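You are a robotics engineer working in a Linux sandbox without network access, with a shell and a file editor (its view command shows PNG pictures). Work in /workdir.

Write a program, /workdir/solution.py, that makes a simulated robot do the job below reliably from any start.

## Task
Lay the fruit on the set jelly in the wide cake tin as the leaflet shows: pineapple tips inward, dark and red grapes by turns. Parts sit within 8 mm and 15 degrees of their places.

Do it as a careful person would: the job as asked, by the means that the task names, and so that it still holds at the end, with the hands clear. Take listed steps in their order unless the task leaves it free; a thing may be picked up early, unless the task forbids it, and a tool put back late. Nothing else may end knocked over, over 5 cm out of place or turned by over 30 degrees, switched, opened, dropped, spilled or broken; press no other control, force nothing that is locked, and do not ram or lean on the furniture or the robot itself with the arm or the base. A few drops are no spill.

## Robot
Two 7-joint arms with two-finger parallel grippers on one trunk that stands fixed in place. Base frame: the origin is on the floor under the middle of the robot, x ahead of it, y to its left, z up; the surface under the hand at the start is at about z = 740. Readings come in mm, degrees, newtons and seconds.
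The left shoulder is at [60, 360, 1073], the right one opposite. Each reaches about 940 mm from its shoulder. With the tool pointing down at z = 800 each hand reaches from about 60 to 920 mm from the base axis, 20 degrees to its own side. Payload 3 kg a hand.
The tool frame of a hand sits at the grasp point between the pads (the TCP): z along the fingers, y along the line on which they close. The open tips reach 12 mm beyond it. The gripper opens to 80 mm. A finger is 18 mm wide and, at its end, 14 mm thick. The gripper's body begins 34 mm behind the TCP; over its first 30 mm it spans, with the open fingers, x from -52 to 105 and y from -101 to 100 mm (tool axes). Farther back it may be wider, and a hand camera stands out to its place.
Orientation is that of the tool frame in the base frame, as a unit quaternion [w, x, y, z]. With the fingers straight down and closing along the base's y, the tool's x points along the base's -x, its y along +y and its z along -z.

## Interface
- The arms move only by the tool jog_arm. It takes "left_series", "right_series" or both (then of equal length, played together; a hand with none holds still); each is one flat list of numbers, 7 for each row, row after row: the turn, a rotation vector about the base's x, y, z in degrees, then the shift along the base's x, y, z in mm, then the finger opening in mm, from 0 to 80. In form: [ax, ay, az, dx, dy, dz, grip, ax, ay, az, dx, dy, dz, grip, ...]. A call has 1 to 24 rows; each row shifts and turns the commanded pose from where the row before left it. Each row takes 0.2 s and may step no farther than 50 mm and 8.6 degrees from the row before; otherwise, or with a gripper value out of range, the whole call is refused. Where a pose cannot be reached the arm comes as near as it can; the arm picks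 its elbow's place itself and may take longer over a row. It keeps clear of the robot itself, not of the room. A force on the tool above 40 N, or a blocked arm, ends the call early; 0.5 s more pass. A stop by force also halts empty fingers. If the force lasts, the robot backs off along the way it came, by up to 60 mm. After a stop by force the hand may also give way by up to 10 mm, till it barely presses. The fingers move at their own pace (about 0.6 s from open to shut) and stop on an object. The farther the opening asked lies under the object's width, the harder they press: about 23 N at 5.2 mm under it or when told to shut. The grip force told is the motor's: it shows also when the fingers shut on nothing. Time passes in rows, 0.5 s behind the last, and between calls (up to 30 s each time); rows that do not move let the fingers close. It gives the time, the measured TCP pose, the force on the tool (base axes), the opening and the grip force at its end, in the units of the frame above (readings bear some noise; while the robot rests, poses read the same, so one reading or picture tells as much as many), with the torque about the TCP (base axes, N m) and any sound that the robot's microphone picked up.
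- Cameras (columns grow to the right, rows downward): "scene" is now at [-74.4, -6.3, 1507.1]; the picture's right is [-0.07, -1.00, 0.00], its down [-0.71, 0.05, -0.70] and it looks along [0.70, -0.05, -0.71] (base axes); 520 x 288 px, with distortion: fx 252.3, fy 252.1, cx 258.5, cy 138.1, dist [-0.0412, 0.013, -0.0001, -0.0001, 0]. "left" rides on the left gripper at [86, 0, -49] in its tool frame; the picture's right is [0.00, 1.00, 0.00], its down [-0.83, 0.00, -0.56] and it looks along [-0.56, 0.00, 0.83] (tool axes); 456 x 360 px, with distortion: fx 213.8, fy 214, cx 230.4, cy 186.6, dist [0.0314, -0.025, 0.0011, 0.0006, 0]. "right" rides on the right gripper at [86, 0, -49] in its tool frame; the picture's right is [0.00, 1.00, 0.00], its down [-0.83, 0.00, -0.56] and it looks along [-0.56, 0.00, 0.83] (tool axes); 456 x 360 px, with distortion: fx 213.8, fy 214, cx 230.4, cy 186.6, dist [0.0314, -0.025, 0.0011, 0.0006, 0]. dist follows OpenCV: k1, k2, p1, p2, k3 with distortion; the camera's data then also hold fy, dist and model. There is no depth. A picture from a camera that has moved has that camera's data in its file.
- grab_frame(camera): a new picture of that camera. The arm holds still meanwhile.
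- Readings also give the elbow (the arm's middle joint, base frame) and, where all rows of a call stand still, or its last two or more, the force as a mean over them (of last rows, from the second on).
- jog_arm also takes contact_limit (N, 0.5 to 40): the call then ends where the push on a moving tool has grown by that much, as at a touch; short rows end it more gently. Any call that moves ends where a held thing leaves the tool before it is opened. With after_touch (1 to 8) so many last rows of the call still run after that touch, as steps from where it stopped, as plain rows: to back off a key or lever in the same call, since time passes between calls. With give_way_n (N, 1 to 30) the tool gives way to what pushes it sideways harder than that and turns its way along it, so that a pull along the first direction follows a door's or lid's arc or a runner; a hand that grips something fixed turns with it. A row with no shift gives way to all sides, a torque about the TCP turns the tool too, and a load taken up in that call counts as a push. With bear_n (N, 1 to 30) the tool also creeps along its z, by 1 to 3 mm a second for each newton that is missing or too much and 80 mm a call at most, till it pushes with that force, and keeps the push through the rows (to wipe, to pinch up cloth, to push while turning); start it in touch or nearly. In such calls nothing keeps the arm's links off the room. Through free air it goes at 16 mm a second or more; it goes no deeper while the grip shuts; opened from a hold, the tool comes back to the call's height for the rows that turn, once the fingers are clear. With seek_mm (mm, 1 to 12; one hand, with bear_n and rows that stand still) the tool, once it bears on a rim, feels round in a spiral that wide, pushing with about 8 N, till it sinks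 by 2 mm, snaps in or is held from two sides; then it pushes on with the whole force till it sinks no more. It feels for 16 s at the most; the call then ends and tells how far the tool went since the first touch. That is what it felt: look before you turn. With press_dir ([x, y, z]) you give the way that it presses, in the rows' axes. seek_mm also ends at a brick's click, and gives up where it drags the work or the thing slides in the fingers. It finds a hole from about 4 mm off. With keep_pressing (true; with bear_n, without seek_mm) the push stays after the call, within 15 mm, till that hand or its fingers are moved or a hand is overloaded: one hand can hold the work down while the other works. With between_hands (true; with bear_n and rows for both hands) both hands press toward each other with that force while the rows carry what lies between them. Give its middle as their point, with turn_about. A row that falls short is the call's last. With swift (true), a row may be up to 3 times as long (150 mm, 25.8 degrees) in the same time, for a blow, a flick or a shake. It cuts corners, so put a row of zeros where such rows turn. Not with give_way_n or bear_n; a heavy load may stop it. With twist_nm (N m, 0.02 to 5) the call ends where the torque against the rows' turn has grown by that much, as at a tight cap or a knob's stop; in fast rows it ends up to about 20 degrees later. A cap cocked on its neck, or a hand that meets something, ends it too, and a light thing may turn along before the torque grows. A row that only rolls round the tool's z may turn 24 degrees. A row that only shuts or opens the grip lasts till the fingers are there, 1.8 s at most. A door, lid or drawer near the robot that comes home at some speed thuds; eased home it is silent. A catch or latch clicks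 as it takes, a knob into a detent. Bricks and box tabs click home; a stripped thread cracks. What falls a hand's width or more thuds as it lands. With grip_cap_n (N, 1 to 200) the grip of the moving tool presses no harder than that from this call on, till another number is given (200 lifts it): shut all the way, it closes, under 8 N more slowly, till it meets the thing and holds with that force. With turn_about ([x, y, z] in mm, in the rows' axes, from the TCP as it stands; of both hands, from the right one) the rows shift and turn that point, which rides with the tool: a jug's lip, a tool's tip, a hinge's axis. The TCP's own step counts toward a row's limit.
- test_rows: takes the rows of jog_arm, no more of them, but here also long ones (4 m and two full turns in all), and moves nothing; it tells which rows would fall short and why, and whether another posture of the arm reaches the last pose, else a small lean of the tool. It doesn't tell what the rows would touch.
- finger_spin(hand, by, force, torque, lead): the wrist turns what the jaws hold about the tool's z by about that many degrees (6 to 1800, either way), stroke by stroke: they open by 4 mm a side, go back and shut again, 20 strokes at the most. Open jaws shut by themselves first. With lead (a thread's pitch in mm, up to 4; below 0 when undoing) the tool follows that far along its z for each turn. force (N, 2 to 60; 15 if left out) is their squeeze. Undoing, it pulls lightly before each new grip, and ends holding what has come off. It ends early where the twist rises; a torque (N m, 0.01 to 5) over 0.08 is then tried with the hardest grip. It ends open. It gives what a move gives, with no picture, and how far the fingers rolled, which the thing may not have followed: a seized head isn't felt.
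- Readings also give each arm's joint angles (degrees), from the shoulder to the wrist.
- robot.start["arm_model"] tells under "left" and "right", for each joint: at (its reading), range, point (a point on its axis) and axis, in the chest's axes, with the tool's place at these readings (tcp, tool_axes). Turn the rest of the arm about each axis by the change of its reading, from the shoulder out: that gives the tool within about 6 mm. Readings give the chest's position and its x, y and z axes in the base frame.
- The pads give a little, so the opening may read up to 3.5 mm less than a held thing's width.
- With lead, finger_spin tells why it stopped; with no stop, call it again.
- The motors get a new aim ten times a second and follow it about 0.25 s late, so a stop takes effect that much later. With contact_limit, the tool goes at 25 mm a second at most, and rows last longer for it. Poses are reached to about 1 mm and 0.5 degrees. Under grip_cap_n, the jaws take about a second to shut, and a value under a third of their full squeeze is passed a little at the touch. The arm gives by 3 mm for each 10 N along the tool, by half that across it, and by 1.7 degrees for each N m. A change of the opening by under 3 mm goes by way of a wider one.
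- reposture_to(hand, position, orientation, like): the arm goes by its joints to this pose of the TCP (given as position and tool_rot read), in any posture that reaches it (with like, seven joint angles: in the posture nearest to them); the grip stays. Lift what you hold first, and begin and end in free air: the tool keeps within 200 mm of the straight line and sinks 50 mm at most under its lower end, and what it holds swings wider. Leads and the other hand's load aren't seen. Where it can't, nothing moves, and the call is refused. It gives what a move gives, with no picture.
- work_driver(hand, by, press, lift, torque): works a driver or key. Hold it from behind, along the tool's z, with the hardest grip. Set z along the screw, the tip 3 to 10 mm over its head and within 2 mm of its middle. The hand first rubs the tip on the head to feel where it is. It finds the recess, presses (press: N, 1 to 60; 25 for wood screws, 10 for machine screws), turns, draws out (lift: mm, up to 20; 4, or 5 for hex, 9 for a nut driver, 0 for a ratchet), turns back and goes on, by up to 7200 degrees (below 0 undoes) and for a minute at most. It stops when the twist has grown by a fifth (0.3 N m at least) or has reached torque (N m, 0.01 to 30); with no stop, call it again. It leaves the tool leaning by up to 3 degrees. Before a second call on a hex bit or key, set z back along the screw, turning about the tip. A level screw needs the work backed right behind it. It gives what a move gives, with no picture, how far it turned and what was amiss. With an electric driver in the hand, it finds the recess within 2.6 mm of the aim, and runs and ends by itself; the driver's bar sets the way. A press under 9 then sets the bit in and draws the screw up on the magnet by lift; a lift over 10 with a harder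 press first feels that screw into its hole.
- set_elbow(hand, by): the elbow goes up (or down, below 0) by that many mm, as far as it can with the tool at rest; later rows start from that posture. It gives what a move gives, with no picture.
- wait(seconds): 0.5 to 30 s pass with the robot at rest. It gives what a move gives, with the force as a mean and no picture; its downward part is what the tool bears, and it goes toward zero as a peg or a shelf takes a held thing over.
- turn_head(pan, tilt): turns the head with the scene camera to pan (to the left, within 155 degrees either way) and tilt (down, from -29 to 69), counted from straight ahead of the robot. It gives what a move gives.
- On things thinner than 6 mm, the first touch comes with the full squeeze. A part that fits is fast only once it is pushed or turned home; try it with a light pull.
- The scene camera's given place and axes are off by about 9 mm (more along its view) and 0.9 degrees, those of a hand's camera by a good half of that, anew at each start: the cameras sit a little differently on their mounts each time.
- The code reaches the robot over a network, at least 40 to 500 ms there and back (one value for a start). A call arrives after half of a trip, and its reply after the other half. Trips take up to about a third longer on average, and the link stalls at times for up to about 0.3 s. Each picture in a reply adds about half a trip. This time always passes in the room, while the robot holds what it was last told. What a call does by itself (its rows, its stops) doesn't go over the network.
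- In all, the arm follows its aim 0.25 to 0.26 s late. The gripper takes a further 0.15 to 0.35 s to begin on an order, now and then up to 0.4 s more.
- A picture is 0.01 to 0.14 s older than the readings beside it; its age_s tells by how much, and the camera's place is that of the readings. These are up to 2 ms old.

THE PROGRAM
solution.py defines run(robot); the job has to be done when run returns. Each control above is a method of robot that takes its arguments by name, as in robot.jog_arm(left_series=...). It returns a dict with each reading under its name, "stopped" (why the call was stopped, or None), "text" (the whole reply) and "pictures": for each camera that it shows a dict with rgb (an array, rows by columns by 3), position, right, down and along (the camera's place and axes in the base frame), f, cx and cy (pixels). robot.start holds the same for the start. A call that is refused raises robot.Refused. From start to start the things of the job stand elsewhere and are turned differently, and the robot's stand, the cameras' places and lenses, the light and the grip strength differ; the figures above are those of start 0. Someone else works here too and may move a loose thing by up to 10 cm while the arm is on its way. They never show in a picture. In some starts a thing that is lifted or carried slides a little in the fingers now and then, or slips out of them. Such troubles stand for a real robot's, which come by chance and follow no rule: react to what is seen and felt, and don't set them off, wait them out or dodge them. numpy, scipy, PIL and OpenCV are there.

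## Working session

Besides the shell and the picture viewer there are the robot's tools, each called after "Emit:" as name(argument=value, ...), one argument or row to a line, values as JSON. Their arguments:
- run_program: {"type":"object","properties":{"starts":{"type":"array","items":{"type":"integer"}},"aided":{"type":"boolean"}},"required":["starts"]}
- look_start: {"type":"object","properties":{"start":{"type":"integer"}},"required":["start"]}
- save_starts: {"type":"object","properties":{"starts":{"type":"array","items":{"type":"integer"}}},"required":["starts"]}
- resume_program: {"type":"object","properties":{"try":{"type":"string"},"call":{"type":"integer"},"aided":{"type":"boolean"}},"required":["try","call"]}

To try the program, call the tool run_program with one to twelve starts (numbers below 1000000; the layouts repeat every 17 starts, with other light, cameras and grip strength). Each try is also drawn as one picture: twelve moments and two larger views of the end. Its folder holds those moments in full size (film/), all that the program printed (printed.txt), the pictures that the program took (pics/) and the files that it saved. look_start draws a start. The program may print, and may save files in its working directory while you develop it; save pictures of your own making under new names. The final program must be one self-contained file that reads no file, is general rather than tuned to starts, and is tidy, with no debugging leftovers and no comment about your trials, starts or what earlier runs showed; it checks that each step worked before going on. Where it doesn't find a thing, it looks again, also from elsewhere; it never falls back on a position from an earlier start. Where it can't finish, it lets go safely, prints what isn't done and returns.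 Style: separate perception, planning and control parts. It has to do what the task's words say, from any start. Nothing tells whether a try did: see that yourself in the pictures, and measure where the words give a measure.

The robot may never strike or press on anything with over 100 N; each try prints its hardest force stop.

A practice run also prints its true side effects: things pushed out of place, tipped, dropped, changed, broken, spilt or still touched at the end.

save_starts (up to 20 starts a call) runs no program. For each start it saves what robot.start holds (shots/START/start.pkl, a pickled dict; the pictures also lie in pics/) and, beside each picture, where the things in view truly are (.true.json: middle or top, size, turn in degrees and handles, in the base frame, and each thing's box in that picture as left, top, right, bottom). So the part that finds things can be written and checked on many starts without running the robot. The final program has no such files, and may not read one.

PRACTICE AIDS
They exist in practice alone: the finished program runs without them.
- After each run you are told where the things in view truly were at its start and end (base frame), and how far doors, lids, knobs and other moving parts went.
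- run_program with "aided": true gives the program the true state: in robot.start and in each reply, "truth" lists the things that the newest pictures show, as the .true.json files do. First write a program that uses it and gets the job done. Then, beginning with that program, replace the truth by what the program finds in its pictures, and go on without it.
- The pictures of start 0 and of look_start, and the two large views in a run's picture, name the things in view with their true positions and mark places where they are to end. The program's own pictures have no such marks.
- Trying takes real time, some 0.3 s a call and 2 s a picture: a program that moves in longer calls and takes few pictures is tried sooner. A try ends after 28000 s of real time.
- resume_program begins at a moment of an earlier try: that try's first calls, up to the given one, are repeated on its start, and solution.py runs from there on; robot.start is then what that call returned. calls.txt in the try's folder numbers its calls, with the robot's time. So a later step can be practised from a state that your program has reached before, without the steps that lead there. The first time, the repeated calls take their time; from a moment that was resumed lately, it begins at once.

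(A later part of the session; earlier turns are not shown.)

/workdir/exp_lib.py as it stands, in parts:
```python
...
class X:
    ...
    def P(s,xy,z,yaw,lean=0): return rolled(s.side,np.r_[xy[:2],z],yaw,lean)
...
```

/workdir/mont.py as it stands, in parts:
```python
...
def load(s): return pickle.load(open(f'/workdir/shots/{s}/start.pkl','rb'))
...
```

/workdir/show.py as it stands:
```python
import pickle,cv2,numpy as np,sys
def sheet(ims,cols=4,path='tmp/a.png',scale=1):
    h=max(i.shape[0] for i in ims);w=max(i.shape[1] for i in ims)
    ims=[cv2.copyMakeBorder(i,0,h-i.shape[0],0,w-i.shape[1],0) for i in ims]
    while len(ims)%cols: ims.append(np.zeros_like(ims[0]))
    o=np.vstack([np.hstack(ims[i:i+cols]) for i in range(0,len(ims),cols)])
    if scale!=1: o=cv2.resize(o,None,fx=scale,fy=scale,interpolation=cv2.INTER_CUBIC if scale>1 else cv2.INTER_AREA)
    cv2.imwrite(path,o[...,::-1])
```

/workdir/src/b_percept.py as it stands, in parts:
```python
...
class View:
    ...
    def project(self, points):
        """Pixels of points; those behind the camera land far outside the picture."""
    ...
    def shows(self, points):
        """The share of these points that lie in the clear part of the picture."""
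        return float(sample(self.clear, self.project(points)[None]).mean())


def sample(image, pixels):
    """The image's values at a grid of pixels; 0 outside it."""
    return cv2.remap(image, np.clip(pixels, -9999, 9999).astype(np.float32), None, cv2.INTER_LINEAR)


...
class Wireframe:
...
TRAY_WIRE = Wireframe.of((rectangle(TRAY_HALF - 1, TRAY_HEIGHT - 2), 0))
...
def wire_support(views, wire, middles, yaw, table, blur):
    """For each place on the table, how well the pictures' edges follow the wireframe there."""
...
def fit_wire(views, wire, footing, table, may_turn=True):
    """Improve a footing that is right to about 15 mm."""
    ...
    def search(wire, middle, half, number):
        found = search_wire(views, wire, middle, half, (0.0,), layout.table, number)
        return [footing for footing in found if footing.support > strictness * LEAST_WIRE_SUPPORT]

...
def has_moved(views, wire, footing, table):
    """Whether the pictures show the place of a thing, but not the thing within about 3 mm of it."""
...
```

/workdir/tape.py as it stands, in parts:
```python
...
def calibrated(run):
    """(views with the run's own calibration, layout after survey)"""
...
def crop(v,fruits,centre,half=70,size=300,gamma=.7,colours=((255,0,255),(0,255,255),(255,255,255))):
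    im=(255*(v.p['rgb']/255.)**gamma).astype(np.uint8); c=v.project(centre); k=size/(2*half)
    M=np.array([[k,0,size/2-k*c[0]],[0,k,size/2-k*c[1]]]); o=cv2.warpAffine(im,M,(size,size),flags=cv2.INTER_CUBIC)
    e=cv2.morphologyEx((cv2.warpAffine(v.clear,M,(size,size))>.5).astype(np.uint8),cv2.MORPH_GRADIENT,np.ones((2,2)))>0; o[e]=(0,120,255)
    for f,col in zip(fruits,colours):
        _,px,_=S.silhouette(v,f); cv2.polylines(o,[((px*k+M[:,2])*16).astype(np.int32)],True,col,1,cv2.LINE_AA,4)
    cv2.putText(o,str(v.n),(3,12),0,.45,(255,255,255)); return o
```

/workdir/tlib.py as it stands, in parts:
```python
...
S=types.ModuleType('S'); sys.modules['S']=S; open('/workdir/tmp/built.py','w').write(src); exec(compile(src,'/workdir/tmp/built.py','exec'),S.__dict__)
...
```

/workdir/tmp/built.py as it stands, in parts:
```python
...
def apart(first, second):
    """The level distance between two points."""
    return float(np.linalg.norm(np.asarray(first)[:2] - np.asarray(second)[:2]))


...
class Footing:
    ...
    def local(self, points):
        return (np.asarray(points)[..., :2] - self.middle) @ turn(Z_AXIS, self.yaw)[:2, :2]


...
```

```bash
cd /workdir && grep -v "confirm" runs/022_start45/log.txt | awk '{n=substr($0,2,4)+0} n>=335 && n<=357' | cut -c1-260; python3 - <<'EOF'
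import pickle,numpy as np
st,tape=pickle.load(open('runs/022_start44/tape.pkl','rb'))
print([(j['range']) for j in st['arm_model']['left']['joints']] if 'joints' in st['arm_model']['left'] else st['arm_model']['left'])
for i,(n,k,r) in enumerate(tape):
    if n=='jog_arm' and 'left_series' in k and i>405: print(i+1,r['left_position'],r['left_joint angles'],r['left_elbow'])
EOF
grep -v "confirm\|test_rows" runs/022_start44/log.txt | awk '{n=substr($0,2,4)+0} n>=420 && n<=520' | cut -c1-260 | head -30
```

```text
[ 335   503.7]    jog right 11 [802.1, -319.7, 829.0] w 57.1 F [0.0, -0.3, 0.0] 
[ 338   503.7] < choose_move [Grip(right kiwi[802.6, -319.1, 745.7] yaw 0 tilt 0 s0.91 P[802.6, -319.1, 754.2] y60 l0 b0 open 57.0 stop False), Release(Place([587.6, 65.7, 755.7] 210) P[587.6, 65.7, 770.2] y120 l0 b-0 open 45.0)]
[ 338   503.7] < approach [Grip(right kiwi[802.6, -319.1, 745.7] yaw 0 tilt 0 s0.91 P[802.6, -319.1, 754.2] y60 l0 b0 open 57.0 stop False), Release(Place([587.6, 65.7, 755.7] 210) P[587.6, 65.7, 770.2] y120 l0 b-0 open 45.0)]
[ 338   503.7] > take Grip(right kiwi[802.6, -319.1, 745.7] yaw 0 tilt 0 s0.91 P[802.6, -319.1, 754.2] y60 l0 b0 open 57.0 stop False)
[ 339   508.2]    jog right 6 [802.6, -319.3, 756.0] w 57.1 F [0.2, -0.4, -0.5] 
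[ 340   510.8]    jog right 4 [803.0, -318.6, 755.5] w 40.4 F [1.1, -0.2, 0.4] 
[ 341   512.2]    jog right 4 [804.0, -318.5, 829.2] w 40.4 F [0.3, 0.4, -0.3] 
[ 341   512.2] > deliver Release(Place([587.6, 65.7, 755.7] 210) P[587.6, 65.7, 770.2] y120 l0 b-0 open 45.0) False
[ 342   515.2]    jog right 12 [585.6, 65.0, 828.8] w 40.4 F [0.6, -0.3, -0.2] 
[ 343   515.2]    TRUTH kiwi round (586.0, 64.0, 819.0) 136.0 0
[ 343   515.2] > set_down Release(Place([587.6, 65.7, 755.7] 210) P[587.6, 65.7, 770.2] y120 l0 b-0 open 45.0)
[ 344   519.5]    jog right 13 [588.3, 66.6, 771.6] w 40.4 F [-1.2, -0.5, 0.0] STOP stopped in row 10 (right hand): touch
[ 345   521.2]    jog right 4 [587.9, 65.6, 771.6] w 44.9 F [0.2, 0.8, -1.2] 
[ 345   521.2] < set_down kiwi[588.3, 66.6, 761.7] yaw 60 tilt 0 s0.00
[ 346   522.6]    jog right 4 [588.9, 64.4, 829.7] w 44.9 F [0.5, -0.1, 0.1] 
[ 347   522.6]    TRUTH kiwi round (589.0, 64.0, 762.0) 137.0 0
[ 347   522.6] < deliver kiwi[589.5, 64.1, 761.7] yaw 60 tilt 0 s0.84
[ 347   522.6] LAID kiwi[589.5, 64.1, 761.7] yaw 60 tilt 0 s0.84 want Place([587.6, 65.7, 755.7] 210) misfit 0.31
[ 347   522.6] > move_one [kiwi[769.8, -248.6, 749.7] yaw 0 tilt 0 s0.88]
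[ 349   522.6] < choose_move [Grip(right kiwi[769.8, -248.6, 749.7] yaw 0 tilt 0 s0.88 P[785.8, -248.6, 758.2] y90 l0 b0 open 80 stop True), Release(Place([620.0, -138.3, 743.7] 30 stopover) P[620.0, -138.3, 758.2] y90 l0 b-0 open 53.0)]
[ 349   522.6] > approach Grip(right kiwi[769.8, -248.6, 749.7] yaw 0 tilt 0 s0.88 P[785.8, -248.6, 758.2] y90 l0 b0 open 80 stop True) [Place([712.4, 137.7, 755.7] 30)] [False, True]
[ 350   526.9]    jog right 11 [785.8, -247.7, 830.8] w 79.8 F [0.3, 0.8, -0.4] 
[ 353   526.9] < choose_move [Grip(right kiwi[769.6, -248.7, 749.7] yaw 0 tilt 0 s0.88 P[785.6, -248.7, 758.2] y90 l0 b0 open 80 stop True), Release(Place([620.0, -138.3, 743.7] 30 stopover) P[620.0, -138.3, 758.2] y90 l0 b-0 open 53.0)]
[ 353   526.9] < approach [Grip(right kiwi[769.6, -248.7, 749.7] yaw 0 tilt 0 s0.88 P[785.6, -248.7, 758.2] y90 l0 b0 open 80 stop True), Release(Place([620.0, -138.3, 743.7] 30 stopover) P[620.0, -138.3, 758.2] y90 l0 b-0 open 53.0)]
[ 353   526.9] > take Grip(right kiwi[769.6, -248.7, 749.7] yaw 0 tilt 0 s0.88 P[785.6, -248.7, 758.2] y90 l0 b0 open 80 stop True)
[ 354   532.5]    jog right 6 [785.2, -248.1, 757.4] w 79.8 F [-0.4, 0.4, -0.8] 
[ 355   538.6]    jog right 4 [784.8, -249.0, 757.0] w 43.9 F [0.2, 0.3, 0.2] 
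[ 356   540.5]    jog right 4 [786.3, -247.8, 830.5] w 26.8 F [-0.4, -0.1, 0.2] 
[ 356   540.5] > deliver Release(Place([620.0, -138.3, 743.7] 30 stopover) P[620.0, -138.3, 758.2] y90 l0 b-0 open 53.0) False
[ 357   542.5]    jog right 7 [619.3, -139.9, 828.7] w 0.0 F [0.5, -0.5, -0.1] 
[ 357   542.5] ! deliver the kiwi round has slipped out
[ 357   542.5] ! move_one the kiwi round has slipped out
{'at': [6.71, -15.45, 8.74, 137.97, 2.76, 57.34, 13.67], 'range': [[-164.0, 164.0], [-99.0, 99.0], [-164.0, 164.0], [6.0, 174.0], [-164.0, 164.0], [-33.0, 179.0], [-209.0, 119.0]], 'point': [[60.0, 360.0, 0.0], [60.0, 360.0, 0.0], [-23.6, 369.8, 304.6], [53.0, 348.2, 326.3], [409.4, 257.6, 188.5], [409.4, 257.6, 188.5], [494.9, 236.8, 81.5]], 'axis': [[0.0, 0.0, -1.0], [0.1168, 0.9932, 0.0], [0.2646, -0.0311, -0.9639], [0.2609, 0.9645, 0.0405], [-0.8182, 0.1986, 0.5396], [0.2359, 0.9718, 0.0], [-0.0001, 0.0, 1.0]], 'slides': [False, False, False, False, False, False, False], 'tcp': [494.9, 236.8, -18.5], 'tool_axes': [[-1.0, -0.0004, -0.0001], [-0.0004, 1.0, 0.0], [0.0001, 0.0, -1.0]]}
409 [562.2, 482.1, 830.6] [-148.5, -26.9, 137.9, 132.2, 35.1, 31.8, -208.3] [258.6, 303.7, 1328.0]
410 [561.1, 481.1, 758.7] [-163.7, -34.1, 154.7, 129.7, 36.6, 23.2, -209.4] [298.6, 327.9, 1294.3]
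411 [560.5, 481.9, 758.3] [-163.2, -34.4, 154.2, 129.5, 36.2, 23.5, -208.6] [301.3, 324.7, 1292.3]
412 [561.8, 481.1, 829.7] [-151.1, -25.9, 140.5, 132.4, 32.0, 31.1, -206.1] [257.4, 312.0, 1326.7]
413 [647.1, 119.9, 831.1] [-124.8, -40.7, 144.6, 106.4, 33.5, 43.7, -168.5] [246.1, 176.9, 1268.0]
415 [647.6, 119.8, 782.1] [-125.8, -46.9, 146.3, 104.5, 38.8, 40.7, -171.5] [261.0, 162.1, 1236.8]
416 [647.6, 119.7, 782.1] [-125.8, -46.9, 146.3, 104.5, 38.8, 40.7, -171.5] [261.0, 162.1, 1236.8]
417 [646.8, 119.7, 829.2] [-122.9, -41.8, 142.5, 106.3, 35.9, 44.3, -169.8] [242.6, 169.1, 1266.2]
421 [869.2, 596.3, 830.0] [-164.0, -77.9, 126.5, 63.1, 65.2, 35.2, -189.6] [383.9, 333.5, 1092.5]
425 [867.3, 594.8, 757.4] [-163.9, -91.0, 118.8, 55.7, 78.8, 36.1, -189.8] [384.0, 344.0, 1028.0]
426 [867.4, 594.7, 757.4] [-163.9, -91.0, 118.8, 55.7, 78.8, 36.1, -189.8] [384.0, 344.0, 1028.0]
427 [867.2, 594.7, 829.6] [-160.0, -83.4, 116.5, 63.4, 77.6, 40.2, -192.3] [386.7, 320.5, 1072.9]
428 [584.5, 227.8, 831.1] [-86.7, -61.0, 116.5, 131.8, 81.6, 22.1, -178.3] [117.8, 62.6, 1194.9]
430 [585.1, 226.8, 785.1] [-91.3, -64.5, 123.0, 128.0, 88.5, 19.3, -181.7] [136.9, 56.3, 1168.0]
431 [585.1, 226.8, 785.2] [-91.3, -64.5, 123.0, 128.0, 88.5, 19.3, -181.7] [136.9, 56.3, 1168.0]
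432 [585.1, 226.5, 829.0] [-87.1, -61.0, 116.9, 131.5, 81.6, 22.0, -178.2] [116.6, 61.6, 1197.6]
514 [347.7, 451.4, 1001.4] [-79.0, -74.7, 58.7, 161.5, 55.8, 84.8, -63.0] [71.2, 58.4, 1197.3]
[ 420   707.6] < choose_move [Grip(left dark[867.9, 595.7, 747.8] yaw 0 tilt 0 s0.98 P[867.9, 595.7, 757.2] y-150 l30 b0 open 37.0 stop False), Release(Place([584.9, 227.3, 767.8] 150) P[584.9, 227.3, 785.2] y-150 l30 b-0 open 33.0)]
[ 420   707.6] > approach Grip(left dark[867.9, 595.7, 747.8] yaw 0 tilt 0 s0.98 P[867.9, 595.7, 757.2] y-150 l30 b0 open 37.0 stop False) [Place([709.7, 227.3, 767.8] 30), Place([584.9, 227.3, 767.8] 150)] [False, True]
[ 421   712.3]    jog left 15 [869.2, 596.3, 830.0] w 37.4 F [-0.3, 0.4, 0.2] 
[ 424   712.3] < choose_move [Grip(left dark[868.1, 595.4, 747.8] yaw 0 tilt 0 s0.97 P[868.1, 595.4, 757.2] y-150 l30 b0 open 37.0 stop False), Release(Place([584.9, 227.3, 767.8] 150) P[584.9, 227.3, 785.2] y-150 l30 b-0 open 33.0)]
[ 424   712.3] < approach [Grip(left dark[868.1, 595.4, 747.8] yaw 0 tilt 0 s0.97 P[868.1, 595.4, 757.2] y-150 l30 b0 open 37.0 stop False), Release(Place([584.9, 227.3, 767.8] 150) P[584.9, 227.3, 785.2] y-150 l30 b-0 open 33.0)]
[ 424   712.3] > take Grip(left dark[868.1, 595.4, 747.8] yaw 0 tilt 0 s0.97 P[868.1, 595.4, 757.2] y-150 l30 b0 open 37.0 stop False)
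[ 425   717.3]    jog left 6 [867.3, 594.8, 757.4] w 37.4 F [-0.7, 0.5, 0.8] 
[ 426   720.2]    jog left 4 [867.4, 594.7, 757.4] w 19.4 F [0.1, -0.2, 0.6] 
[ 427   721.7]    jog left 4 [867.2, 594.7, 829.6] w 19.4 F [0.1, -0.3, -1.2] 
[ 427   721.7] > deliver Release(Place([584.9, 227.3, 767.8] 150) P[584.9, 227.3, 785.2] y-150 l30 b-0 open 33.0) False
[ 428   725.0]    jog left 13 [584.5, 227.8, 831.1] w 19.3 F [-0.6, 0.8, -0.3] 
[ 429   725.0]    TRUTH dark grape half (585.0, 228.0, 822.0) 94.0 0
[ 429   725.0] > set_down Release(Place([584.9, 227.3, 767.8] 150) P[584.9, 227.3, 785.2] y-150 l30 b-0 open 33.0)
[ 430   729.0]    jog left 12 [585.1, 226.8, 785.1] w 19.3 F [0.7, 0.1, 0.4] STOP stopped in row 9 (left hand): touch
[ 431   730.9]    jog left 4 [585.1, 226.8, 785.2] w 33.3 F [0.5, -0.5, 0.3] 
[ 431   730.9] < set_down dark[585.1, 226.8, 775.8] yaw -0 tilt 0 s0.00
[ 432   732.2]    jog left 3 [585.1, 226.5, 829.0] w 33.3 F [0.7, -1.0, -0.6] 
[ 433   732.2]    TRUTH dark grape half (585.0, 227.0, 776.0) 94.0 0
[ 433   732.2] < deliver dark[586.2, 227.2, 775.8] yaw -0 tilt 0 s0.88
[ 433   732.2] LAID dark[586.2, 227.2, 775.8] yaw -0 tilt 0 s0.88 want Place([584.9, 227.3, 767.8] 150) misfit 0.16
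[ 433   732.2] > move_one [dark[882.5, 638.0, 747.8] yaw 0 tilt 0 s0.98]
[ 513   732.2] ! move_one no way was found to move a dark grape half
[ 513   732.2] > withdraw
[ 514   759.8]    jog left 22 [347.7, 451.4, 1001.4] w 33.3 F [-0.7, 0.5, -0.4] 
[ 514   759.8] END table 739.85 tin Footing([647.3, 191.3] 0.0 s0.25) pattern -90.00
[ 514   759.8] END dark[882.5, 638.0, 747.8] yaw 0 tilt 0 s0.98
[ 514   759.8] END red[744.4, -127.8, 751.8] yaw 0 tilt 0 s0.95
[ 514   759.8] END red[724.6, 19.7, 751.8] yaw 0 tilt 0 s0.96
[ 514   759.8] END red[780.2, 35.6, 751.8] yaw 0 tilt 0 s0.83
[ 514   759.8] END strawberry[647.6, 190.9, 774.8] yaw -40 tilt 0 s0.96
```

```bash
cd /workdir && python3 - <<'EOF'
import pickle,numpy as np,glob
for d in sorted(glob.glob('runs/02[12]_*')):
    st,tape=pickle.load(open(d+'/tape.pkl','rb')); out=d[-7:]
    for h in('left','right'):
        J=np.array([r[h+'_joint angles'] for n,k,r in tape if n=='jog_arm' and h+'_series' in k])
        out+=f"  {h[0]} j1 {J[:,0].min():4.0f}..{J[:,0].max():4.0f} j2 {J[:,1].min():3.0f} j3 {J[:,2].min():4.0f}..{J[:,2].max():4.0f} j5 {np.abs(J[:,4]).max():3.0f}"
    print(out,'short',sum(n=='test_rows' and 'fall short' in r['text'] for n,k,r in tape))
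st,tape=pickle.load(open('runs/022_start44/tape.pkl','rb'))
prev=None
for i,(n,k,r) in enumerate(tape):
    if n=='jog_arm' and 'left_series' in k and i<410:
        if prev is None or abs(r['left_joint angles'][2]-prev)>14 or r['left_joint angles'][1]<0 and prev<60: print(i+1,np.round(r['left_position']),np.round(r['left_joint angles']),np.round(r['left_elbow']))
        prev=r['left_joint angles'][2]
EOF
```

```text
start19  l j1 -146..  31 j2 -44 j3  -28.. 132 j5  87  r j1 -153..  14 j2 -86 j3   -9.. 143 j5  89 short 0
start21  l j1 -155..  14 j2 -77 j3  -24.. 161 j5  93  r j1 -143..  17 j2 -77 j3  -10.. 153 j5  68 short 0
start23  l j1 -152..  23 j2 -82 j3  -28.. 160 j5  70  r j1 -142..  14 j2 -71 j3  -10.. 141 j5  65 short 1
start26  l j1 -147..  28 j2 -46 j3  -22.. 133 j5  69  r j1 -152..  22 j2 -86 j3  -11.. 136 j5 115 short 0
start34  l j1  -50..  41 j2 -48 j3  -27..  52 j5  98  r j1 -153..  16 j2 -85 j3  -11.. 149 j5  92 short 0
start35  l j1 -146..  46 j2 -42 j3  -25.. 133 j5  86  r j1 -146..  20 j2 -85 j3  -10.. 144 j5  66 short 0
start37  l j1 -150..  32 j2 -90 j3  -19.. 145 j5 115  r j1 -140..  30 j2 -76 j3  -14.. 151 j5  68 short 0
start39  l j1  -90..  48 j2 -45 j3  -29..  56 j5  60  r j1 -142..  22 j2 -83 j3  -16.. 149 j5  70 short 1
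start42  l j1 -145..  44 j2 -45 j3  -28.. 127 j5 110  r j1 -149..  16 j2 -90 j3  -11.. 157 j5 130 short 0
start44  l j1 -164..  30 j2 -91 j3  -20.. 155 j5  88  r j1 -135..  24 j2 -80 j3  -10.. 134 j5  57 short 80
start45  l j1 -153..  42 j2 -71 j3  -35.. 163 j5  71  r j1 -146..  21 j2 -42 j3   -7.. 130 j5  64 short 0
start46  l j1 -163..  55 j2 -78 j3  -26.. 157 j5  95  r j1 -146..  28 j2 -78 j3  -16.. 157 j5  78 short 0
start47  l j1 -135..  42 j2 -60 j3  -20.. 143 j5  90  r j1 -126..  17 j2 -61 j3  -10.. 131 j5  71 short 0
start48  l j1 -145..  21 j2 -42 j3  -25.. 131 j5 108  r j1 -154..  18 j2 -87 j3  -11.. 164 j5  82 short 0
start49  l j1  -83..  40 j2 -49 j3  -22..  71 j5 105  r j1 -144..  16 j2 -80 j3  -11.. 154 j5  62 short 0
start50  l j1 -164..   9 j2 -82 j3  -22.. 162 j5  92  r j1 -152..  16 j2 -80 j3  -10.. 142 j5  60 short 0
1 [ 348.  451. 1000.] [ -8. -42. -10. 167.  -8.  54. -11.] [ -89.  351. 1365.]
4 [ 453.  578. 1031.] [ -9. -15. -20. 140.  -6.  54. -24.] [  51.  385. 1397.]
7 [ 449.  252. 1028.] [  8. -22.   8. 148.   3.  54.  13.] [  14.  354. 1394.]
15 [352. 452. 999.] [-14. -40.  -3. 166.  -3.  54. -15.] [ -77.  330. 1366.]
52 [616. 503. 840.] [-38.  40.  27.  98. -17.  72.  11.] [ 287.  491. 1270.]
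55 [568. 491. 850.] [-63.  26.  46. 131. -34.  35. -67.] [ 200.  504. 1331.]
64 [625. 210. 877.] [-24.  28.  40. 118. -27.  42.  -6.] [ 272.  394. 1320.]
67 [644. 163. 876.] [  2.  28.  17. 112. -12.  42. 106.] [ 275.  328. 1314.]
88 [625. 208. 876.] [-19.  27.  34. 119. -23.  40. -10.] [ 267.  379. 1324.]
91 [676. 201. 876.] [ -31.   44.   52.  105.  -43.   53. -119.] [ 311.  438. 1268.]
118 [644. 486. 848.] [-33.  29.  21. 117. -17.  37.  -1.] [ 259.  455. 1314.]
121 [662. 474. 847.] [-11.  29.   0. 113.  -0.  38. 109.] [ 282.  404. 1311.]
141 [658. 486. 829.] [-19.  31.   8. 114.  -6.  36.  59.] [ 283.  423. 1302.]
148 [685. 126. 830.] [ -8.  44.  33.  98. -32.  46. -21.] [ 335.  354. 1250.]
159 [758. 442. 848.] [ -37.   51.   38.   88.  -36.   55. -107.] [ 317.  492. 1224.]
162 [740. 431. 848.] [-22.  41.  18.  95. -16.  46.   3.] [ 320.  434. 1263.]
165 [754. 419. 847.] [-5. 41. -0. 92.  1. 47. 95.] [ 329.  385. 1257.]
169 [752. 431. 830.] [-20.  49.  21.  83. -27.  60. -30.] [ 340.  432. 1222.]
178 [758. 444. 847.] [ -37.   50.   38.   88.  -36.   54. -108.] [ 318.  490. 1226.]
181 [740. 434. 847.] [-21.  41.  17.  94. -16.  47.   3.] [ 321.  431. 1260.]
184 [754. 420. 848.] [-4. 41. -1. 92.  1. 47. 95.] [ 330.  378. 1257.]
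188 [714. 501. 830.] [-27.  40.  16.  99. -16.  44.  -0.] [ 308.  456. 1262.]
196 [611. 124. 830.] [-19.  40.  43. 114. -41.  42. -71.] [ 313.  390. 1279.]
204 [506. 370. 831.] [ -66.   24.   58.  145.  -45.   29. -136.] [ 191.  488. 1346.]
208 [506. 371. 754.] [ -51.   35.   39.  139.  -61.   25. -124.] [ 250.  508. 1294.]
210 [504. 371. 829.] [ -64.   24.   56.  145.  -44.   29. -136.] [ 195.  484. 1342.]
212 [468. 312. 754.] [ -45.   32.   40.  145.  -66.   22. -116.] [ 256.  480. 1308.]
214 [467. 312. 830.] [ -63.   20.   62.  152.  -43.   25. -133.] [ 191.  454. 1354.]
218 [468. 311. 830.] [-40.  11.  42. 153. -22.  20. -40.] [ 186.  393. 1373.]
222 [466. 311. 755.] [-24.  25.  21. 148. -47.  12. -20.] [ 261.  415. 1325.]
224 [466. 312. 830.] [-41.  11.  44. 154. -22.  20. -39.] [ 185.  393. 1374.]
242 [645. 460. 830.] [-56.  39.  39. 120.  59.  33.  42.] [ 241.  534. 1280.]
249 [649. 461. 830.] [-34.  32.  24. 116. -22.  36.   2.] [ 271.  459. 1301.]
255 [643. 471. 848.] [-46.  33.  36. 117. -30.  40. -51.] [ 250.  492. 1303.]
258 [660. 460. 848.] [ -59.   45.   54.  111.  -49.   50. -159.] [ 245.  549. 1262.]
292 [634. 215. 877.] [-23.  29.  38. 117. -27.  42. -28.] [ 276.  395. 1318.]
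295 [633. 166. 877.] [  2.  26.  17. 115. -11.  40.  86.] [ 267.  330. 1324.]
376 [349. 451. 999.] [-50. -48.  35. 165.  30.  60. -41.] [ -22.  184. 1336.]
395 [620. 181. 877.] [-109.  -39.  124.  116.   43.   49.   10.] [ 202.  159. 1290.]
398 [651. 219. 877.] [-130.  -32.  142.  114.   27.   44. -104.] [ 242.  223. 1309.]
410 [561. 481. 759.] [-164.  -34.  155.  130.   37.   23. -209.] [ 299.  328. 1294.]
```

```bash
cd /workdir && cat > slips.py <<'EOF'
import sys,re,glob
for d in sorted(glob.glob(f'runs/{sys.argv[1]}*')):
    log=open(d+'/log.txt').read().splitlines(); k=0
    for i,l in enumerate(log):
        if '] > take' in l: t=i
        if re.search(r'! (take|deliver|set_down) .*(slipped|did not get|met some|did not come)',l) and not re.search(r'! (take|deliver|set_down)',log[i-1]):
            k+=1
            if k>int(sys.argv[2]): break
            g=re.sub(r'yaw|tilt|s0\.\d+|\.\d|Grip','',log[t].split('take ')[1])
            print(d[-2:],l[1:5],g,[re.search(r' w (\d+)',x)[1] for x in log[t:i] if ' jog ' in x][-5:],l.split()[-2:][0])
EOF
python3 slips.py 022 6
```

```text
34  185 (left pineapple[818, 117, 747]  -97  0  P[818, 117, 756] y-7 l-12 b0 open 54 stop False) ['54', '54', '38', '21'] slipped
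34  277 (right kiwi[720, -309, 746]  0  0  P[720, -309, 754] y70 l0 b0 open 57 stop False) ['56', '40', '24'] slipped
35  415 (left dark[903, 418, 748]  0  0  P[876, 420, 767] y-95 l0 b-14 open 80 stop True) ['80', '0'] grape
37  134 (left pineapple[546, 771, 747]  30  0  P[546, 771, 754] y-150 l0 b0 open 45 stop False) ['45', '27', '27', '23'] slipped
37  247 (left pineapple[655, 741, 747]  -29  0  P[655, 741, 754] y-29 l0 b0 open 45 stop False) ['44', '44', '26', '21'] slipped
37  412 (left kiwi[757, -50, 750]  0  0  P[757, -50, 766] y-50 l-12 b0 open 57 stop False) ['57', '57', '39', '34'] slipped
37  434 (right kiwi[758, -51, 750]  0  0  P[759, -67, 758] y185 l0 b0 open 80 stop True) ['79', '44', '20'] slipped
37  456 (left kiwi[759, -66, 750]  0  0  P[759, -66, 761] y-180 l20 b0 open 57 stop False) ['56', '43', '33', '0'] slipped
37  511 (left kiwi[758, -66, 750]  0  0  P[758, -66, 761] y-180 l20 b0 open 57 stop False) ['56', '56', '43', '31', '0'] slipped
42  106 (left pineapple[592, 510, 747]  91  0  P[592, 510, 754] y91 l0 b0 open 45 stop False) ['44', '45', '27', '27', '8'] slipped
42  220 (left pineapple[618, 447, 751]  -138  0  P[618, 447, 764] y42 l0 b0 open 45 stop False) ['44', '44', '25', '25', '17'] slipped
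42  381 (left kiwi[647, -105, 749]  0  0  P[647, -105, 758] y30 l0 b0 open 57 stop False) ['57', '40', '23'] slipped
44  174 (left pineapple[751, 432, 751]  49  0  P[751, 432, 759] y-41 l10 b0 open 54 stop False) ['53', '0'] pineapple
45  179 (left pineapple[760, 275, 751]  17  0  P[760, 275, 764] y17 l0 b0 open 45 stop False) ['44', '25', '11'] slipped
45  199 (left pineapple[766, 279, 753]  22  8  P[766, 279, 770] y-158 l15 b0 open 47 stop True) ['46', '46', '22', '14'] slipped
45  220 (left pineapple[766, 279, 751]  22  0  P[766, 279, 764] y22 l0 b0 open 45 stop False) ['50', '45', '26', '11'] slipped
45  357 (right kiwi[769, -248, 749]  0  0  P[785, -248, 758] y90 l0 b0 open 80 stop True) ['79', '43', '26', '0'] slipped
45  387 (right kiwi[783, -245, 749]  0  0  P[783, -245, 760] y90 l20 b0 open 57 stop False) ['57', '57', '43', '29', '0'] slipped
45  452 (right kiwi[782, -246, 749]  0  0  P[788, -245, 758] y95 l0 b0 open 60 stop True) ['59', '59', '44', '26', '0'] slipped
46  401 (right kiwi[554, -153, 749]  0  0  P[551, -168, 757] y170 l0 b0 open 80 stop True) ['80', '46', '32', '0'] slipped
46  431 (left kiwi[551, -167, 749]  0  0  P[551, -167, 757] y0 l0 b0 open 57 stop False) ['56', '43', '32', '0'] slipped
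46  484 (left kiwi[551, -167, 749]  0  0  P[551, -167, 757] y0 l0 b0 open 57 stop False) ['57', '44', '24', '0'] slipped
46  538 (left kiwi[551, -165, 749]  0  0  P[551, -165, 757] y-0 l0 b0 open 57 stop False) ['56', '59', '43', '25', '0'] slipped
46  591 (left kiwi[552, -166, 749]  0  0  P[552, -166, 757] y0 l0 b0 open 57 stop False) ['56', '43', '26', '0'] slipped
46  644 (left kiwi[553, -162, 749]  0  0  P[553, -162, 757] y0 l0 b0 open 57 stop False) ['56', '43', '28', '0'] slipped
47  204 (left pineapple[731, 395, 752]  6  0  P[731, 395, 760] y96 l10 b0 open 54 stop False) ['55', '53', '0'] pineapple
48  177 (left pineapple[847, 444, 747]  33  0  P[847, 444, 755] y-147 l10 b0 open 45 stop False) ['44', '0'] pineapple
48  301 (left kiwi[649, -47, 750]  0  0  P[649, -47, 758] y-120 l0 b0 open 57 stop False) ['57', '40', '41', '26'] slipped
48  351 (right kiwi[866, -176, 746]  0  0  P[866, -176, 756] y200 l20 b0 open 57 stop False) ['56', '40', '24'] slipped
49  208 (left pineapple[631, 446, 751]  -128  0  P[631, 446, 758] y-128 l0 b0 open 45 stop False) ['44', '26', '10'] slipped
49  434 (left red[441, -51, 748]  0  0  P[441, -51, 754] y50 l0 b0 open 37 stop False) ['38', '40', '0'] grape
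50  174 (left pineapple[482, 336, 747]  122  0  P[482, 336, 754] y-58 l0 b0 open 40 stop False) ['41'] way
```

```bash
cd /workdir && grep -v "confirm" runs/022_start45/log.txt | awk '{n=substr($0,2,4)+0} n>=174 && n<=250' | grep "jog.* [456] \[\|TRUTH\|take\|   pine" | cut -c1-200; cat > crops.py <<'EOF'
from tape import *
import show
run=sys.argv[1]; V,L=calibrated('keep/'+run); p=np.array(eval(sys.argv[2])); a,b=map(int,sys.argv[3:5]); half=int(sys.argv[5]) if len(sys.argv)>5 else 70
ims=[crop(v,[],p,half=half) for v in V if a<=v.n<=b and v.shows(p[None])>0][:12]
show.sheet(ims,4)
EOF
OMP_NUM_THREADS=1 python3 crops.py 022_start45 "[763,277,751]" 174 240
```

```text
[ 176   272.9] > take Grip(left pineapple[760.6, 275.9, 751.2] yaw 17 tilt 0 s0.85 P[760.6, 275.9, 764.7] y17 l0 b0 open 45.0 stop False)
[ 177   277.0]    jog left 6 [760.0, 276.1, 765.5] w 44.9 F [-0.4, 0.0, 0.0] 
[ 178   279.9]    jog left 4 [760.1, 276.1, 765.6] w 25.8 F [-0.2, 0.2, -0.2] 
[ 179   281.9]    jog left 4 [759.2, 274.0, 831.0] w 11.1 F [-0.3, -0.4, -0.3] STOP stopped in row 4 (left hand): the held thing left the tool
[ 179   281.9] ! take the pineapple wedge has slipped out
[ 180   283.6]    jog left 4 [759.2, 274.0, 831.0] w 19.7 F [-0.2, -0.1, 0.2] 
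[ 182   285.3]    jog left 5 [749.9, 266.6, 847.5] w 80.0 F [0.2, -0.2, 0.5] 
[ 183   285.3]    TRUTH pineapple wedge (766.0, 279.0, 751.0) 21.0 0
[ 189   293.6]       pineapple[766.1, 279.9, 753.1] yaw 22 tilt 8 s0.81
[ 195   299.3] > take Grip(left pineapple[766.1, 279.9, 753.1] yaw 22 tilt 8 s0.81 P[766.1, 279.9, 770.1] y-158 l15 b0 open 47.0 stop True)
[ 196   301.8]    jog left 4 [767.5, 280.6, 829.4] w 46.7 F [0.6, 0.5, 0.2] 
[ 197   305.3]    jog left 6 [765.4, 279.7, 769.3] w 46.7 F [-0.3, 0.2, -0.2] 
[ 198   308.7]    jog left 4 [765.6, 279.4, 770.3] w 22.8 F [-1.1, 0.2, 2.0] 
[ 199   309.7]    jog left 4 [765.7, 281.6, 783.7] w 14.1 F [-0.8, 1.2, 1.0] STOP stopped in row 3 (left hand): the held thing left the tool
[ 199   309.7] ! take the pineapple wedge has slipped out
[ 200   311.5]    jog left 4 [764.7, 279.4, 782.2] w 22.3 F [-0.7, 0.3, 0.9] 
[ 203   314.1]    jog left 4 [776.1, 285.2, 848.5] w 80.0 F [0.1, 1.1, 0.4] 
[ 204   314.1]    TRUTH pineapple wedge (766.0, 280.0, 751.0) 21.0 0
[ 210   322.5]       pineapple[766.4, 279.9, 751.2] yaw 23 tilt 0 s0.65
[ 216   326.9] > take Grip(left pineapple[766.2, 279.9, 751.2] yaw 22 tilt 0 s0.88 P[766.2, 279.9, 764.7] y22 l0 b0 open 45.0 stop False)
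[ 217   329.1]    jog left 4 [766.1, 280.0, 830.7] w 50.0 F [0.7, -0.1, 0.6] 
[ 218   333.4]    jog left 6 [765.9, 278.7, 764.8] w 45.0 F [0.8, -0.1, 0.6] 
[ 219   336.4]    jog left 4 [765.9, 278.7, 764.7] w 26.4 F [-1.2, -0.5, -0.6] 
[ 220   338.4]    jog left 4 [767.0, 278.4, 829.8] w 11.8 F [-0.7, 0.5, 1.0] STOP stopped in row 4 (left hand): the held thing left the tool
[ 220   338.4] ! take the pineapple wedge has slipped out
[ 221   340.0]    jog left 4 [767.0, 278.4, 829.8] w 20.2 F [0.1, 0.9, -0.7] 
[ 223   341.6]    jog left 5 [758.2, 271.4, 847.7] w 79.7 F [-0.3, 0.9, -0.7] 
[ 224   341.6]    TRUTH pineapple wedge (762.0, 289.0, 751.0) -19.0 0
[ 230   350.0]       pineapple[762.3, 289.5, 751.2] yaw -17 tilt 0 s0.68
[ 237   359.7] > take Grip(left pineapple[761.8, 289.0, 751.2] yaw -18 tilt 0 s0.80 P[761.8, 289.0, 764.7] y-18 l0 b0 open 45.0 stop False)
[ 238   361.9]    jog left 4 [763.7, 290.5, 829.2] w 46.2 F [-0.2, 0.4, 0.9] 
[ 239   366.1]    jog left 6 [761.7, 288.6, 765.9] w 47.6 F [0.6, 0.3, 0.3] 
[ 240   368.9]    jog left 4 [761.9, 288.4, 765.6] w 26.0 F [0.3, 0.3, 0.2] 
[ 241   370.3]    jog left 4 [761.2, 290.5, 828.1] w 26.0 F [-0.8, 0.1, 0.1] 
[ 243   373.9]    TRUTH pineapple wedge (614.0, 35.0, 815.0) -121.0 0
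[ 245   379.8]    jog left 4 [612.0, 36.7, 777.4] w 41.0 F [-1.2, 0.6, -0.1] 
[ 246   381.1]    jog left 4 [611.9, 38.3, 830.1] w 41.0 F [0.7, 0.2, 0.1] 
[ 247   381.1]    TRUTH pineapple wedge (612.0, 36.0, 763.0) -121.0 0
```

View /workdir/tmp/a.png

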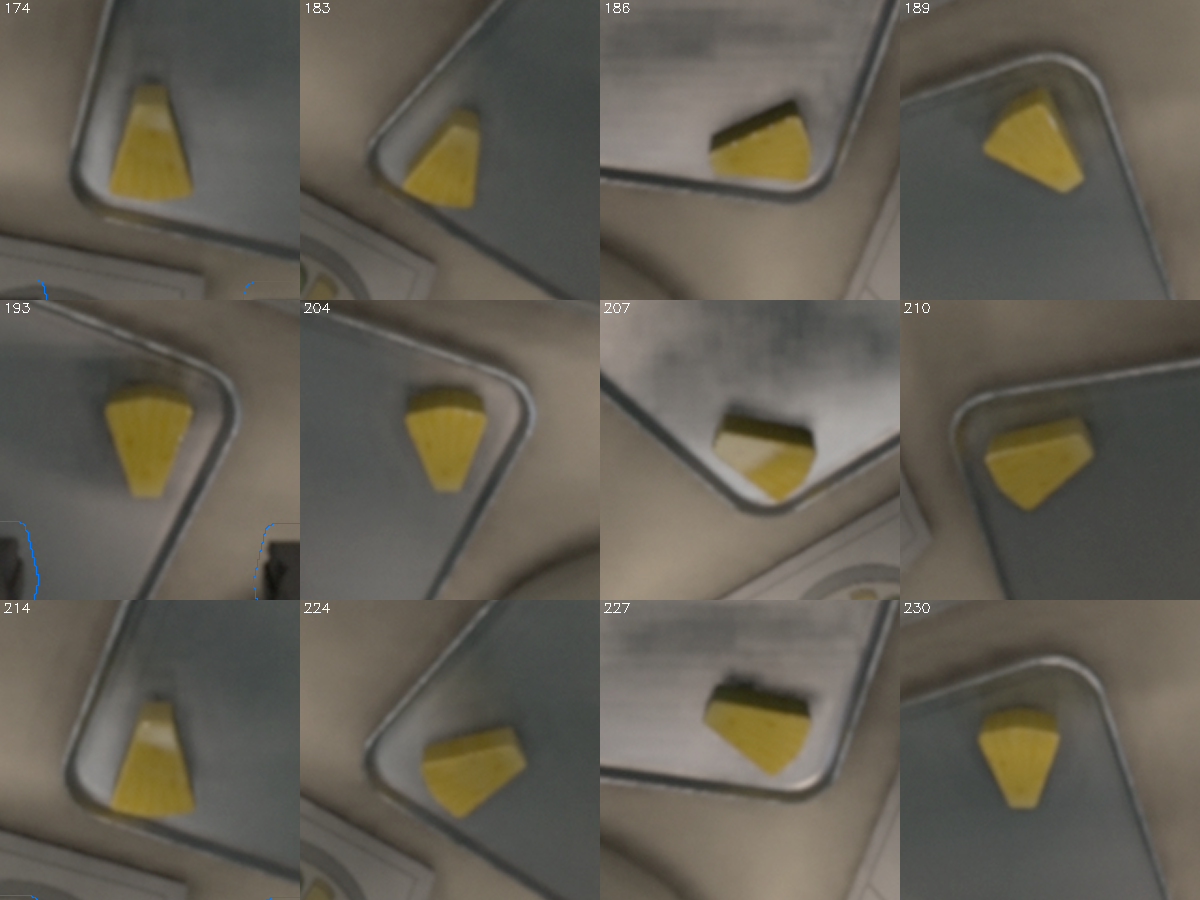

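```bash
cd /workdir && f(){ grep -v "confirm" runs/$1/log.txt | awk -v a=$2 -v b=$3 '{n=substr($0,2,4)+0} n>=a && n<=b' | grep "jog.* [456] \[\|TRUTH\|> take\|^.\{14\}       \|LAID\|! move" | cut -c1-190; echo; }; f 022_start35 405 460; f 022_start50 172 186;  f 022_start48 425 445
```

```text
[ 405   697.1]    jog left 4 [571.7, 185.2, 781.6] w 33.3 F [0.9, -0.4, -1.3] 
[ 406   698.6]    jog left 4 [570.5, 186.4, 830.8] w 33.3 F [0.0, 0.3, 0.3] 
[ 407   698.6]    TRUTH dark grape half (572.0, 185.0, 776.0) 54.0 0
[ 407   698.6] LAID dark[571.2, 184.8, 776.2] yaw -10 tilt 0 s0.69 want Place([571.9, 186.7, 768.2] 150) misfit 0.26
[ 413   705.2] > take Grip(left dark[903.8, 418.5, 748.2] yaw 0 tilt 0 s0.91 P[876.8, 420.9, 767.5] y-95 l0 b-14 open 80 stop True)
[ 414   711.0]    jog left 6 [877.3, 420.9, 768.1] w 80.1 F [0.0, -0.4, -0.2] 
[ 415   717.3]    jog left 4 [877.2, 420.9, 767.9] w 0.0 F [-0.1, -0.1, -0.6] 
[ 415   717.3] ! move_one the fingers did not get the dark grape half
[ 416   719.0]    jog left 4 [877.2, 420.9, 767.9] w 8.0 F [0.2, 0.5, 0.3] 
[ 417   720.5]    jog left 4 [876.7, 422.1, 830.8] w 8.0 F [0.5, 0.5, 0.3] 
[ 426   733.6]       dark[903.7, 418.7, 748.2] yaw 0 tilt 0 s0.96
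[ 432   745.1] > take Grip(left dark[903.7, 418.7, 748.2] yaw 0 tilt 0 s0.98 P[903.7, 418.7, 757.4] y135 l45 b0 open 37.0 stop True)
[ 434   752.4]    jog left 6 [904.3, 417.0, 759.5] w 37.0 F [0.6, 0.5, 0.3] 
[ 435   756.1]    jog left 4 [904.6, 417.1, 759.1] w 18.1 F [0.1, 1.5, 0.5] 
[ 436   757.6]    jog left 4 [903.9, 419.1, 829.8] w 18.1 F [-0.1, -0.9, 0.1] 
[ 440   768.2]    jog left 4 [663.0, 421.4, 762.5] w 32.9 F [-0.1, 0.5, 0.7] 
[ 441   769.7]    jog left 4 [662.3, 421.1, 831.0] w 32.9 F [-0.5, 1.2, 0.2] 
[ 442   769.7]    TRUTH dark grape half (662.0, 422.0, 752.0) 65.0 0
[ 442   769.7] LAID dark[662.1, 422.8, 752.2] yaw -5 tilt 0 s0.98 want Place([664.3, 420.7, 744.2] 30 stopover) misfit 0.38
[ 448   773.0] > take Grip(left dark[662.0, 422.8, 752.2] yaw -5 tilt 0 s0.97 P[662.0, 422.8, 758.7] y100 l0 b0 open 37.0 stop False)
[ 449   777.9]    jog left 6 [663.1, 424.1, 757.7] w 36.9 F [-0.3, 0.3, -0.8] 
[ 450   781.6]    jog left 4 [662.6, 424.4, 757.9] w 19.2 F [0.6, 0.3, 0.3] 
[ 451   783.1]    jog left 4 [662.4, 422.9, 830.3] w 19.2 F [0.8, -0.5, -0.7] 
[ 456   795.2]    jog left 4 [696.1, 187.2, 781.7] w 29.0 F [0.2, 1.1, -0.2] 
[ 457   796.7]    jog left 4 [694.6, 186.3, 832.3] w 29.0 F [0.0, -0.1, -0.5] 
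[ 458   796.7] LAID dark[693.9, 189.1, 776.2] yaw -145 tilt 0 s0.68 want Place([696.7, 186.7, 768.2] 30) misfit 0.45
[ 460   796.7] > take Grip(left dark[693.9, 189.1, 776.2] yaw -145 tilt 0 s0.68 P[693.9, 189.1, 782.7] y-40 l0 b0 open 37.0 stop False)

[ 173   306.2] > take Grip(left pineapple[482.5, 336.7, 747.1] yaw 122 tilt 0 s0.65 P[482.5, 336.7, 754.1] y-58 l0 b0 open 40.0 stop False)
[ 174   310.9]    jog left 6 [485.6, 337.1, 763.2] w 41.7 F [-0.5, -0.5, 0.1] STOP stopped in row 4 (left hand): touch
[ 174   310.9] ! move_one the fingers met something on their way down
[ 175   313.0]    jog left 4 [482.5, 337.1, 829.8] w 38.9 F [-0.3, 0.3, 0.0] 
[ 178   316.6]    TRUTH steel fruit tray (659.0, 415.0, 745.0) -90.0 0
[ 181   321.3]    TRUTH dark grape half (735.0, 398.0, 752.0) 61.0 0
[ 181   321.3]    TRUTH dark grape half (553.0, 479.0, 752.0) 37.0 0
[ 184   326.0]       pineapple[483.0, 335.8, 747.1] yaw 123 tilt 0 s0.69

[ 429   746.7]       strawberry[601.8, 151.0, 775.0] yaw 40 tilt 0 s0.97
[ 429   746.7]       kiwi[535.6, 116.4, 762.0] yaw -0 tilt 0 s0.83
[ 429   746.7]       kiwi[601.4, 223.0, 762.0] yaw 30 tilt 0 s0.81
[ 429   746.7]       pineapple[526.0, 153.6, 763.5] yaw -179 tilt 0 s0.78
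[ 429   746.7]       pineapple[563.7, 216.2, 763.5] yaw 120 tilt 0 s0.70
[ 429   746.7]       kiwi[536.7, 187.4, 762.0] yaw 30 tilt 0 s0.78
[ 429   746.7]       dark[538.2, 187.8, 776.0] yaw -10 tilt 0 s0.83
[ 431   750.3]    jog left 4 [594.4, 123.2, 877.1] w 79.9 F [-0.5, 0.6, -0.3] 
[ 438   759.6]       strawberry[602.0, 150.9, 775.0] yaw 40 tilt 0 s0.97
[ 438   759.6]       pineapple[563.5, 88.3, 763.5] yaw -121 tilt 0 s0.83
[ 438   759.6]       pineapple[638.5, 87.2, 763.5] yaw -59 tilt 0 s0.75
[ 438   759.6]       pineapple[673.4, 154.5, 763.5] yaw -0 tilt 0 s0.81
[ 438   759.6]       pineapple[638.0, 218.9, 763.5] yaw 61 tilt 0 s0.77
[ 438   759.6]       kiwi[599.2, 79.5, 762.0] yaw -30 tilt 0 s0.74
[ 438   759.6]       kiwi[535.5, 116.3, 762.0] yaw -0 tilt 0 s0.82
[ 438   759.6]       kiwi[601.6, 223.1, 762.0] yaw 30 tilt 0 s0.79
[ 438   759.6]       kiwi[663.0, 114.0, 762.0] yaw -150 tilt 0 s0.82
[ 438   759.6]       kiwi[662.2, 187.7, 762.0] yaw 90 tilt 0 s0.85
[ 438   759.6]       pineapple[525.7, 153.2, 763.5] yaw 179 tilt 0 s0.72
[ 438   759.6]       pineapple[563.3, 215.9, 763.5] yaw 120 tilt 0 s0.77
[ 438   759.6]       kiwi[536.8, 186.8, 762.0] yaw 30 tilt 0 s0.80
[ 438   759.6]       dark[601.2, 80.7, 776.0] yaw 0 tilt 0 s0.94
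[ 438   759.6]       dark[538.2, 187.8, 776.0] yaw -10 tilt 0 s0.94
[ 444   769.1] > take Grip(left dark[865.6, 380.9, 748.0] yaw 0 tilt 0 s0.85 P[865.6, 380.9, 756.1] y-40 l-12 b0 open 37.0 stop False)
[ 445   774.2]    jog left 6 [867.7, 380.2, 756.3] w 37.1 F [0.6, -0.4, -0.7] 
```

```bash
cd /workdir && cat > t_low.py <<'EOF'
import sys,re,glob,numpy as np
E={'take':[],'set_down':[]}
for d in sorted(glob.glob(f'runs/{sys.argv[1]}*')):
    log=open(d+'/log.txt').read().splitlines()
    for i,l in enumerate(log):
        m=re.search(r'\] > (take|set_down) .* P(\[.*?\])',l)
        if m:
            p=np.array(eval(m[2])); J=[np.array(eval(re.search(r'jog \w+ \d+ (\[.*?\])',x)[1])) for x in log[i+1:i+7] if ' jog ' in x]
            low=[j for j in J if j[2]<p[2]+15][:2]
            if len(low)==2: E[m[1]].append([np.linalg.norm((j-p)[:2]) for j in low]+[(low[0]-p)[2]])
for k,e in E.items(): print(k,len(e),'xy lowered, xy after grip, z: p5/50/90/99',np.percentile(e,[5,50,90,99],axis=0).T.round(1).tolist())
EOF
python3 t_low.py 022; grep -n "LAID" runs/022*/log.txt | grep -v stopover | awk '{print $NF}' | python3 -c "
import sys,numpy as np; a=np.array([float(x) for x in sys.stdin]); print(len(a),np.percentile(a,[50,90,99]),(a>.45).sum())"
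```

```text
take 292 xy lowered, xy after grip, z: p5/50/90/99 [[0.3, 1.0, 1.9, 2.9], [0.3, 1.0, 1.9, 2.8], [-1.2, 0.2, 1.1, 2.3]]
set_down 241 xy lowered, xy after grip, z: p5/50/90/99 [[0.3, 1.0, 1.7, 3.0], [0.3, 0.9, 1.6, 2.9], [-1.1, 0.1, 1.3, 3.2]]
219 [0.18   0.36   0.5482] 8
```

```bash
cd /workdir && cat > t_tray2.py <<'EOF'
from tape import *
import re
for run in sys.argv[1:]:
    V,L=calibrated('keep/'+run); log=open(f'keep/{run}/log.txt').read().splitlines(); truth={}; out=[]
    for l in log:
        m=re.match(r'\[ *(\d+) .*\] REVIEW 3 (\[.*?\])',l)
        if not m: continue
        n=int(m[1]); vs=[v for v in V if v.n<=n][-3:]; p=np.array(eval(m[2]))
        for tray in L.trays:
            if (np.abs(tray.local(p))>S.TRAY_HALF+20).any(): continue
            T=[t for v in V if v.n<=n for t in v.truth or [] if t['name'][:4]=='stee' and S.apart(t['centre'],tray.middle)<60]
            if not T: continue
            t=np.array(T[-1]['centre'][:2]); pts=S.TRAY_WIRE.points+np.r_[tray.middle,740]
            seen=(sum(S.sample(v.clear,v.project(pts)[None]) for v in vs)>.5).mean()
            f=S.fit_wire(vs,S.TRAY_WIRE,tray,L.table); s0=S.wire_support(vs,S.TRAY_WIRE,tray.middle[None],tray.yaw,L.table,.7)[0]
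            out.append(f"{n}: seen {seen:.2f} old {S.apart(t,tray.middle):.0f} s{s0:.2f} new {S.apart(t,f.middle):.0f} s{f.support:.2f} {'M' if S.has_moved(vs,S.TRAY_WIRE,tray,L.table) else ''}")
    print(run,' | '.join(out[:9]),flush=True)
EOF
export OMP_NUM_THREADS=1; (python3 t_tray2.py 022_start37 022_start45 022_start46 022_start39 > tmp/s1.txt 2>&1 & python3 t_tray2.py 022_start42 022_start44 022_start47 022_start48 022_start49 021_start26 > tmp/s2.txt 2>&1; wait); cat tmp/s1.txt tmp/s2.txt
```

```text
022_start37 144: seen 1.00 old 2 s0.28 new 1 s0.33  | 153: seen 0.84 old 2 s0.30 new 1 s0.38  | 425: seen 0.77 old 1 s0.33 new 1 s0.34  | 444: seen 0.83 old 7 s0.18 new 1 s0.40  | 497: seen 0.78 old 7 s0.17 new 0 s0.34 M | 552: seen 0.78 old 5 s0.19 new 2 s0.34 M | 607: seen 0.76 old 5 s0.18 new 1 s0.33  | 630: seen 1.00 old 7 s0.13 new 1 s0.37 M | 641: seen 0.79 old 7 s0.18 new 1 s0.34 M
022_start45 189: seen 0.93 old 2 s0.32 new 2 s0.33  | 210: seen 0.85 old 2 s0.33 new 2 s0.33  | 230: seen 0.93 old 2 s0.33 new 2 s0.33  | 367: seen 0.99 old 5 s0.19 new 1 s0.35 M | 376: seen 0.93 old 5 s0.22 new 1 s0.36  | 441: seen 0.83 old 5 s0.26 new 1 s0.38  | 462: seen 0.98 old 8 s0.16 new 0 s0.34 M | 471: seen 0.94 old 8 s0.21 new 1 s0.35 M | 536: seen 0.83 old 8 s0.20 new 1 s0.38 M
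022_start42 146: seen 0.89 old 1 s0.33 new 2 s0.34  | 230: seen 0.97 old 1 s0.34 new 1 s0.37  | 254: seen 0.93 old 1 s0.33 new 0 s0.34  | 278: seen 0.93 old 1 s0.34 new 1 s0.35  | 302: seen 0.93 old 1 s0.34 new 1 s0.35  | 392: seen 0.97 old 5 s0.24 new 1 s0.34 
022_start44 122: seen 1.00 old 7 s0.13 new 1 s0.30 M | 166: seen 0.78 old 7 s0.17 new 1 s0.29  | 185: seen 0.79 old 7 s0.17 new 2 s0.29  | 259: seen 1.00 old 9 s0.13 new 2 s0.31 M
022_start47 195: seen 0.93 old 1 s0.37 new 0 s0.37  | 215: seen 0.93 old 1 s0.36 new 1 s0.37 
022_start48 312: seen 0.93 old 1 s0.34 new 2 s0.36 
022_start49 169: seen 0.88 old 1 s0.29 new 3 s0.33  | 218: seen 0.96 old 1 s0.26 new 1 s0.34  | 227: seen 0.82 old 1 s0.33 new 0 s0.36 
021_start26 293: seen 0.85 old 0 s0.29 new 2 s0.30  | 302: seen 0.89 old 0 s0.34 new 1 s0.34 
```

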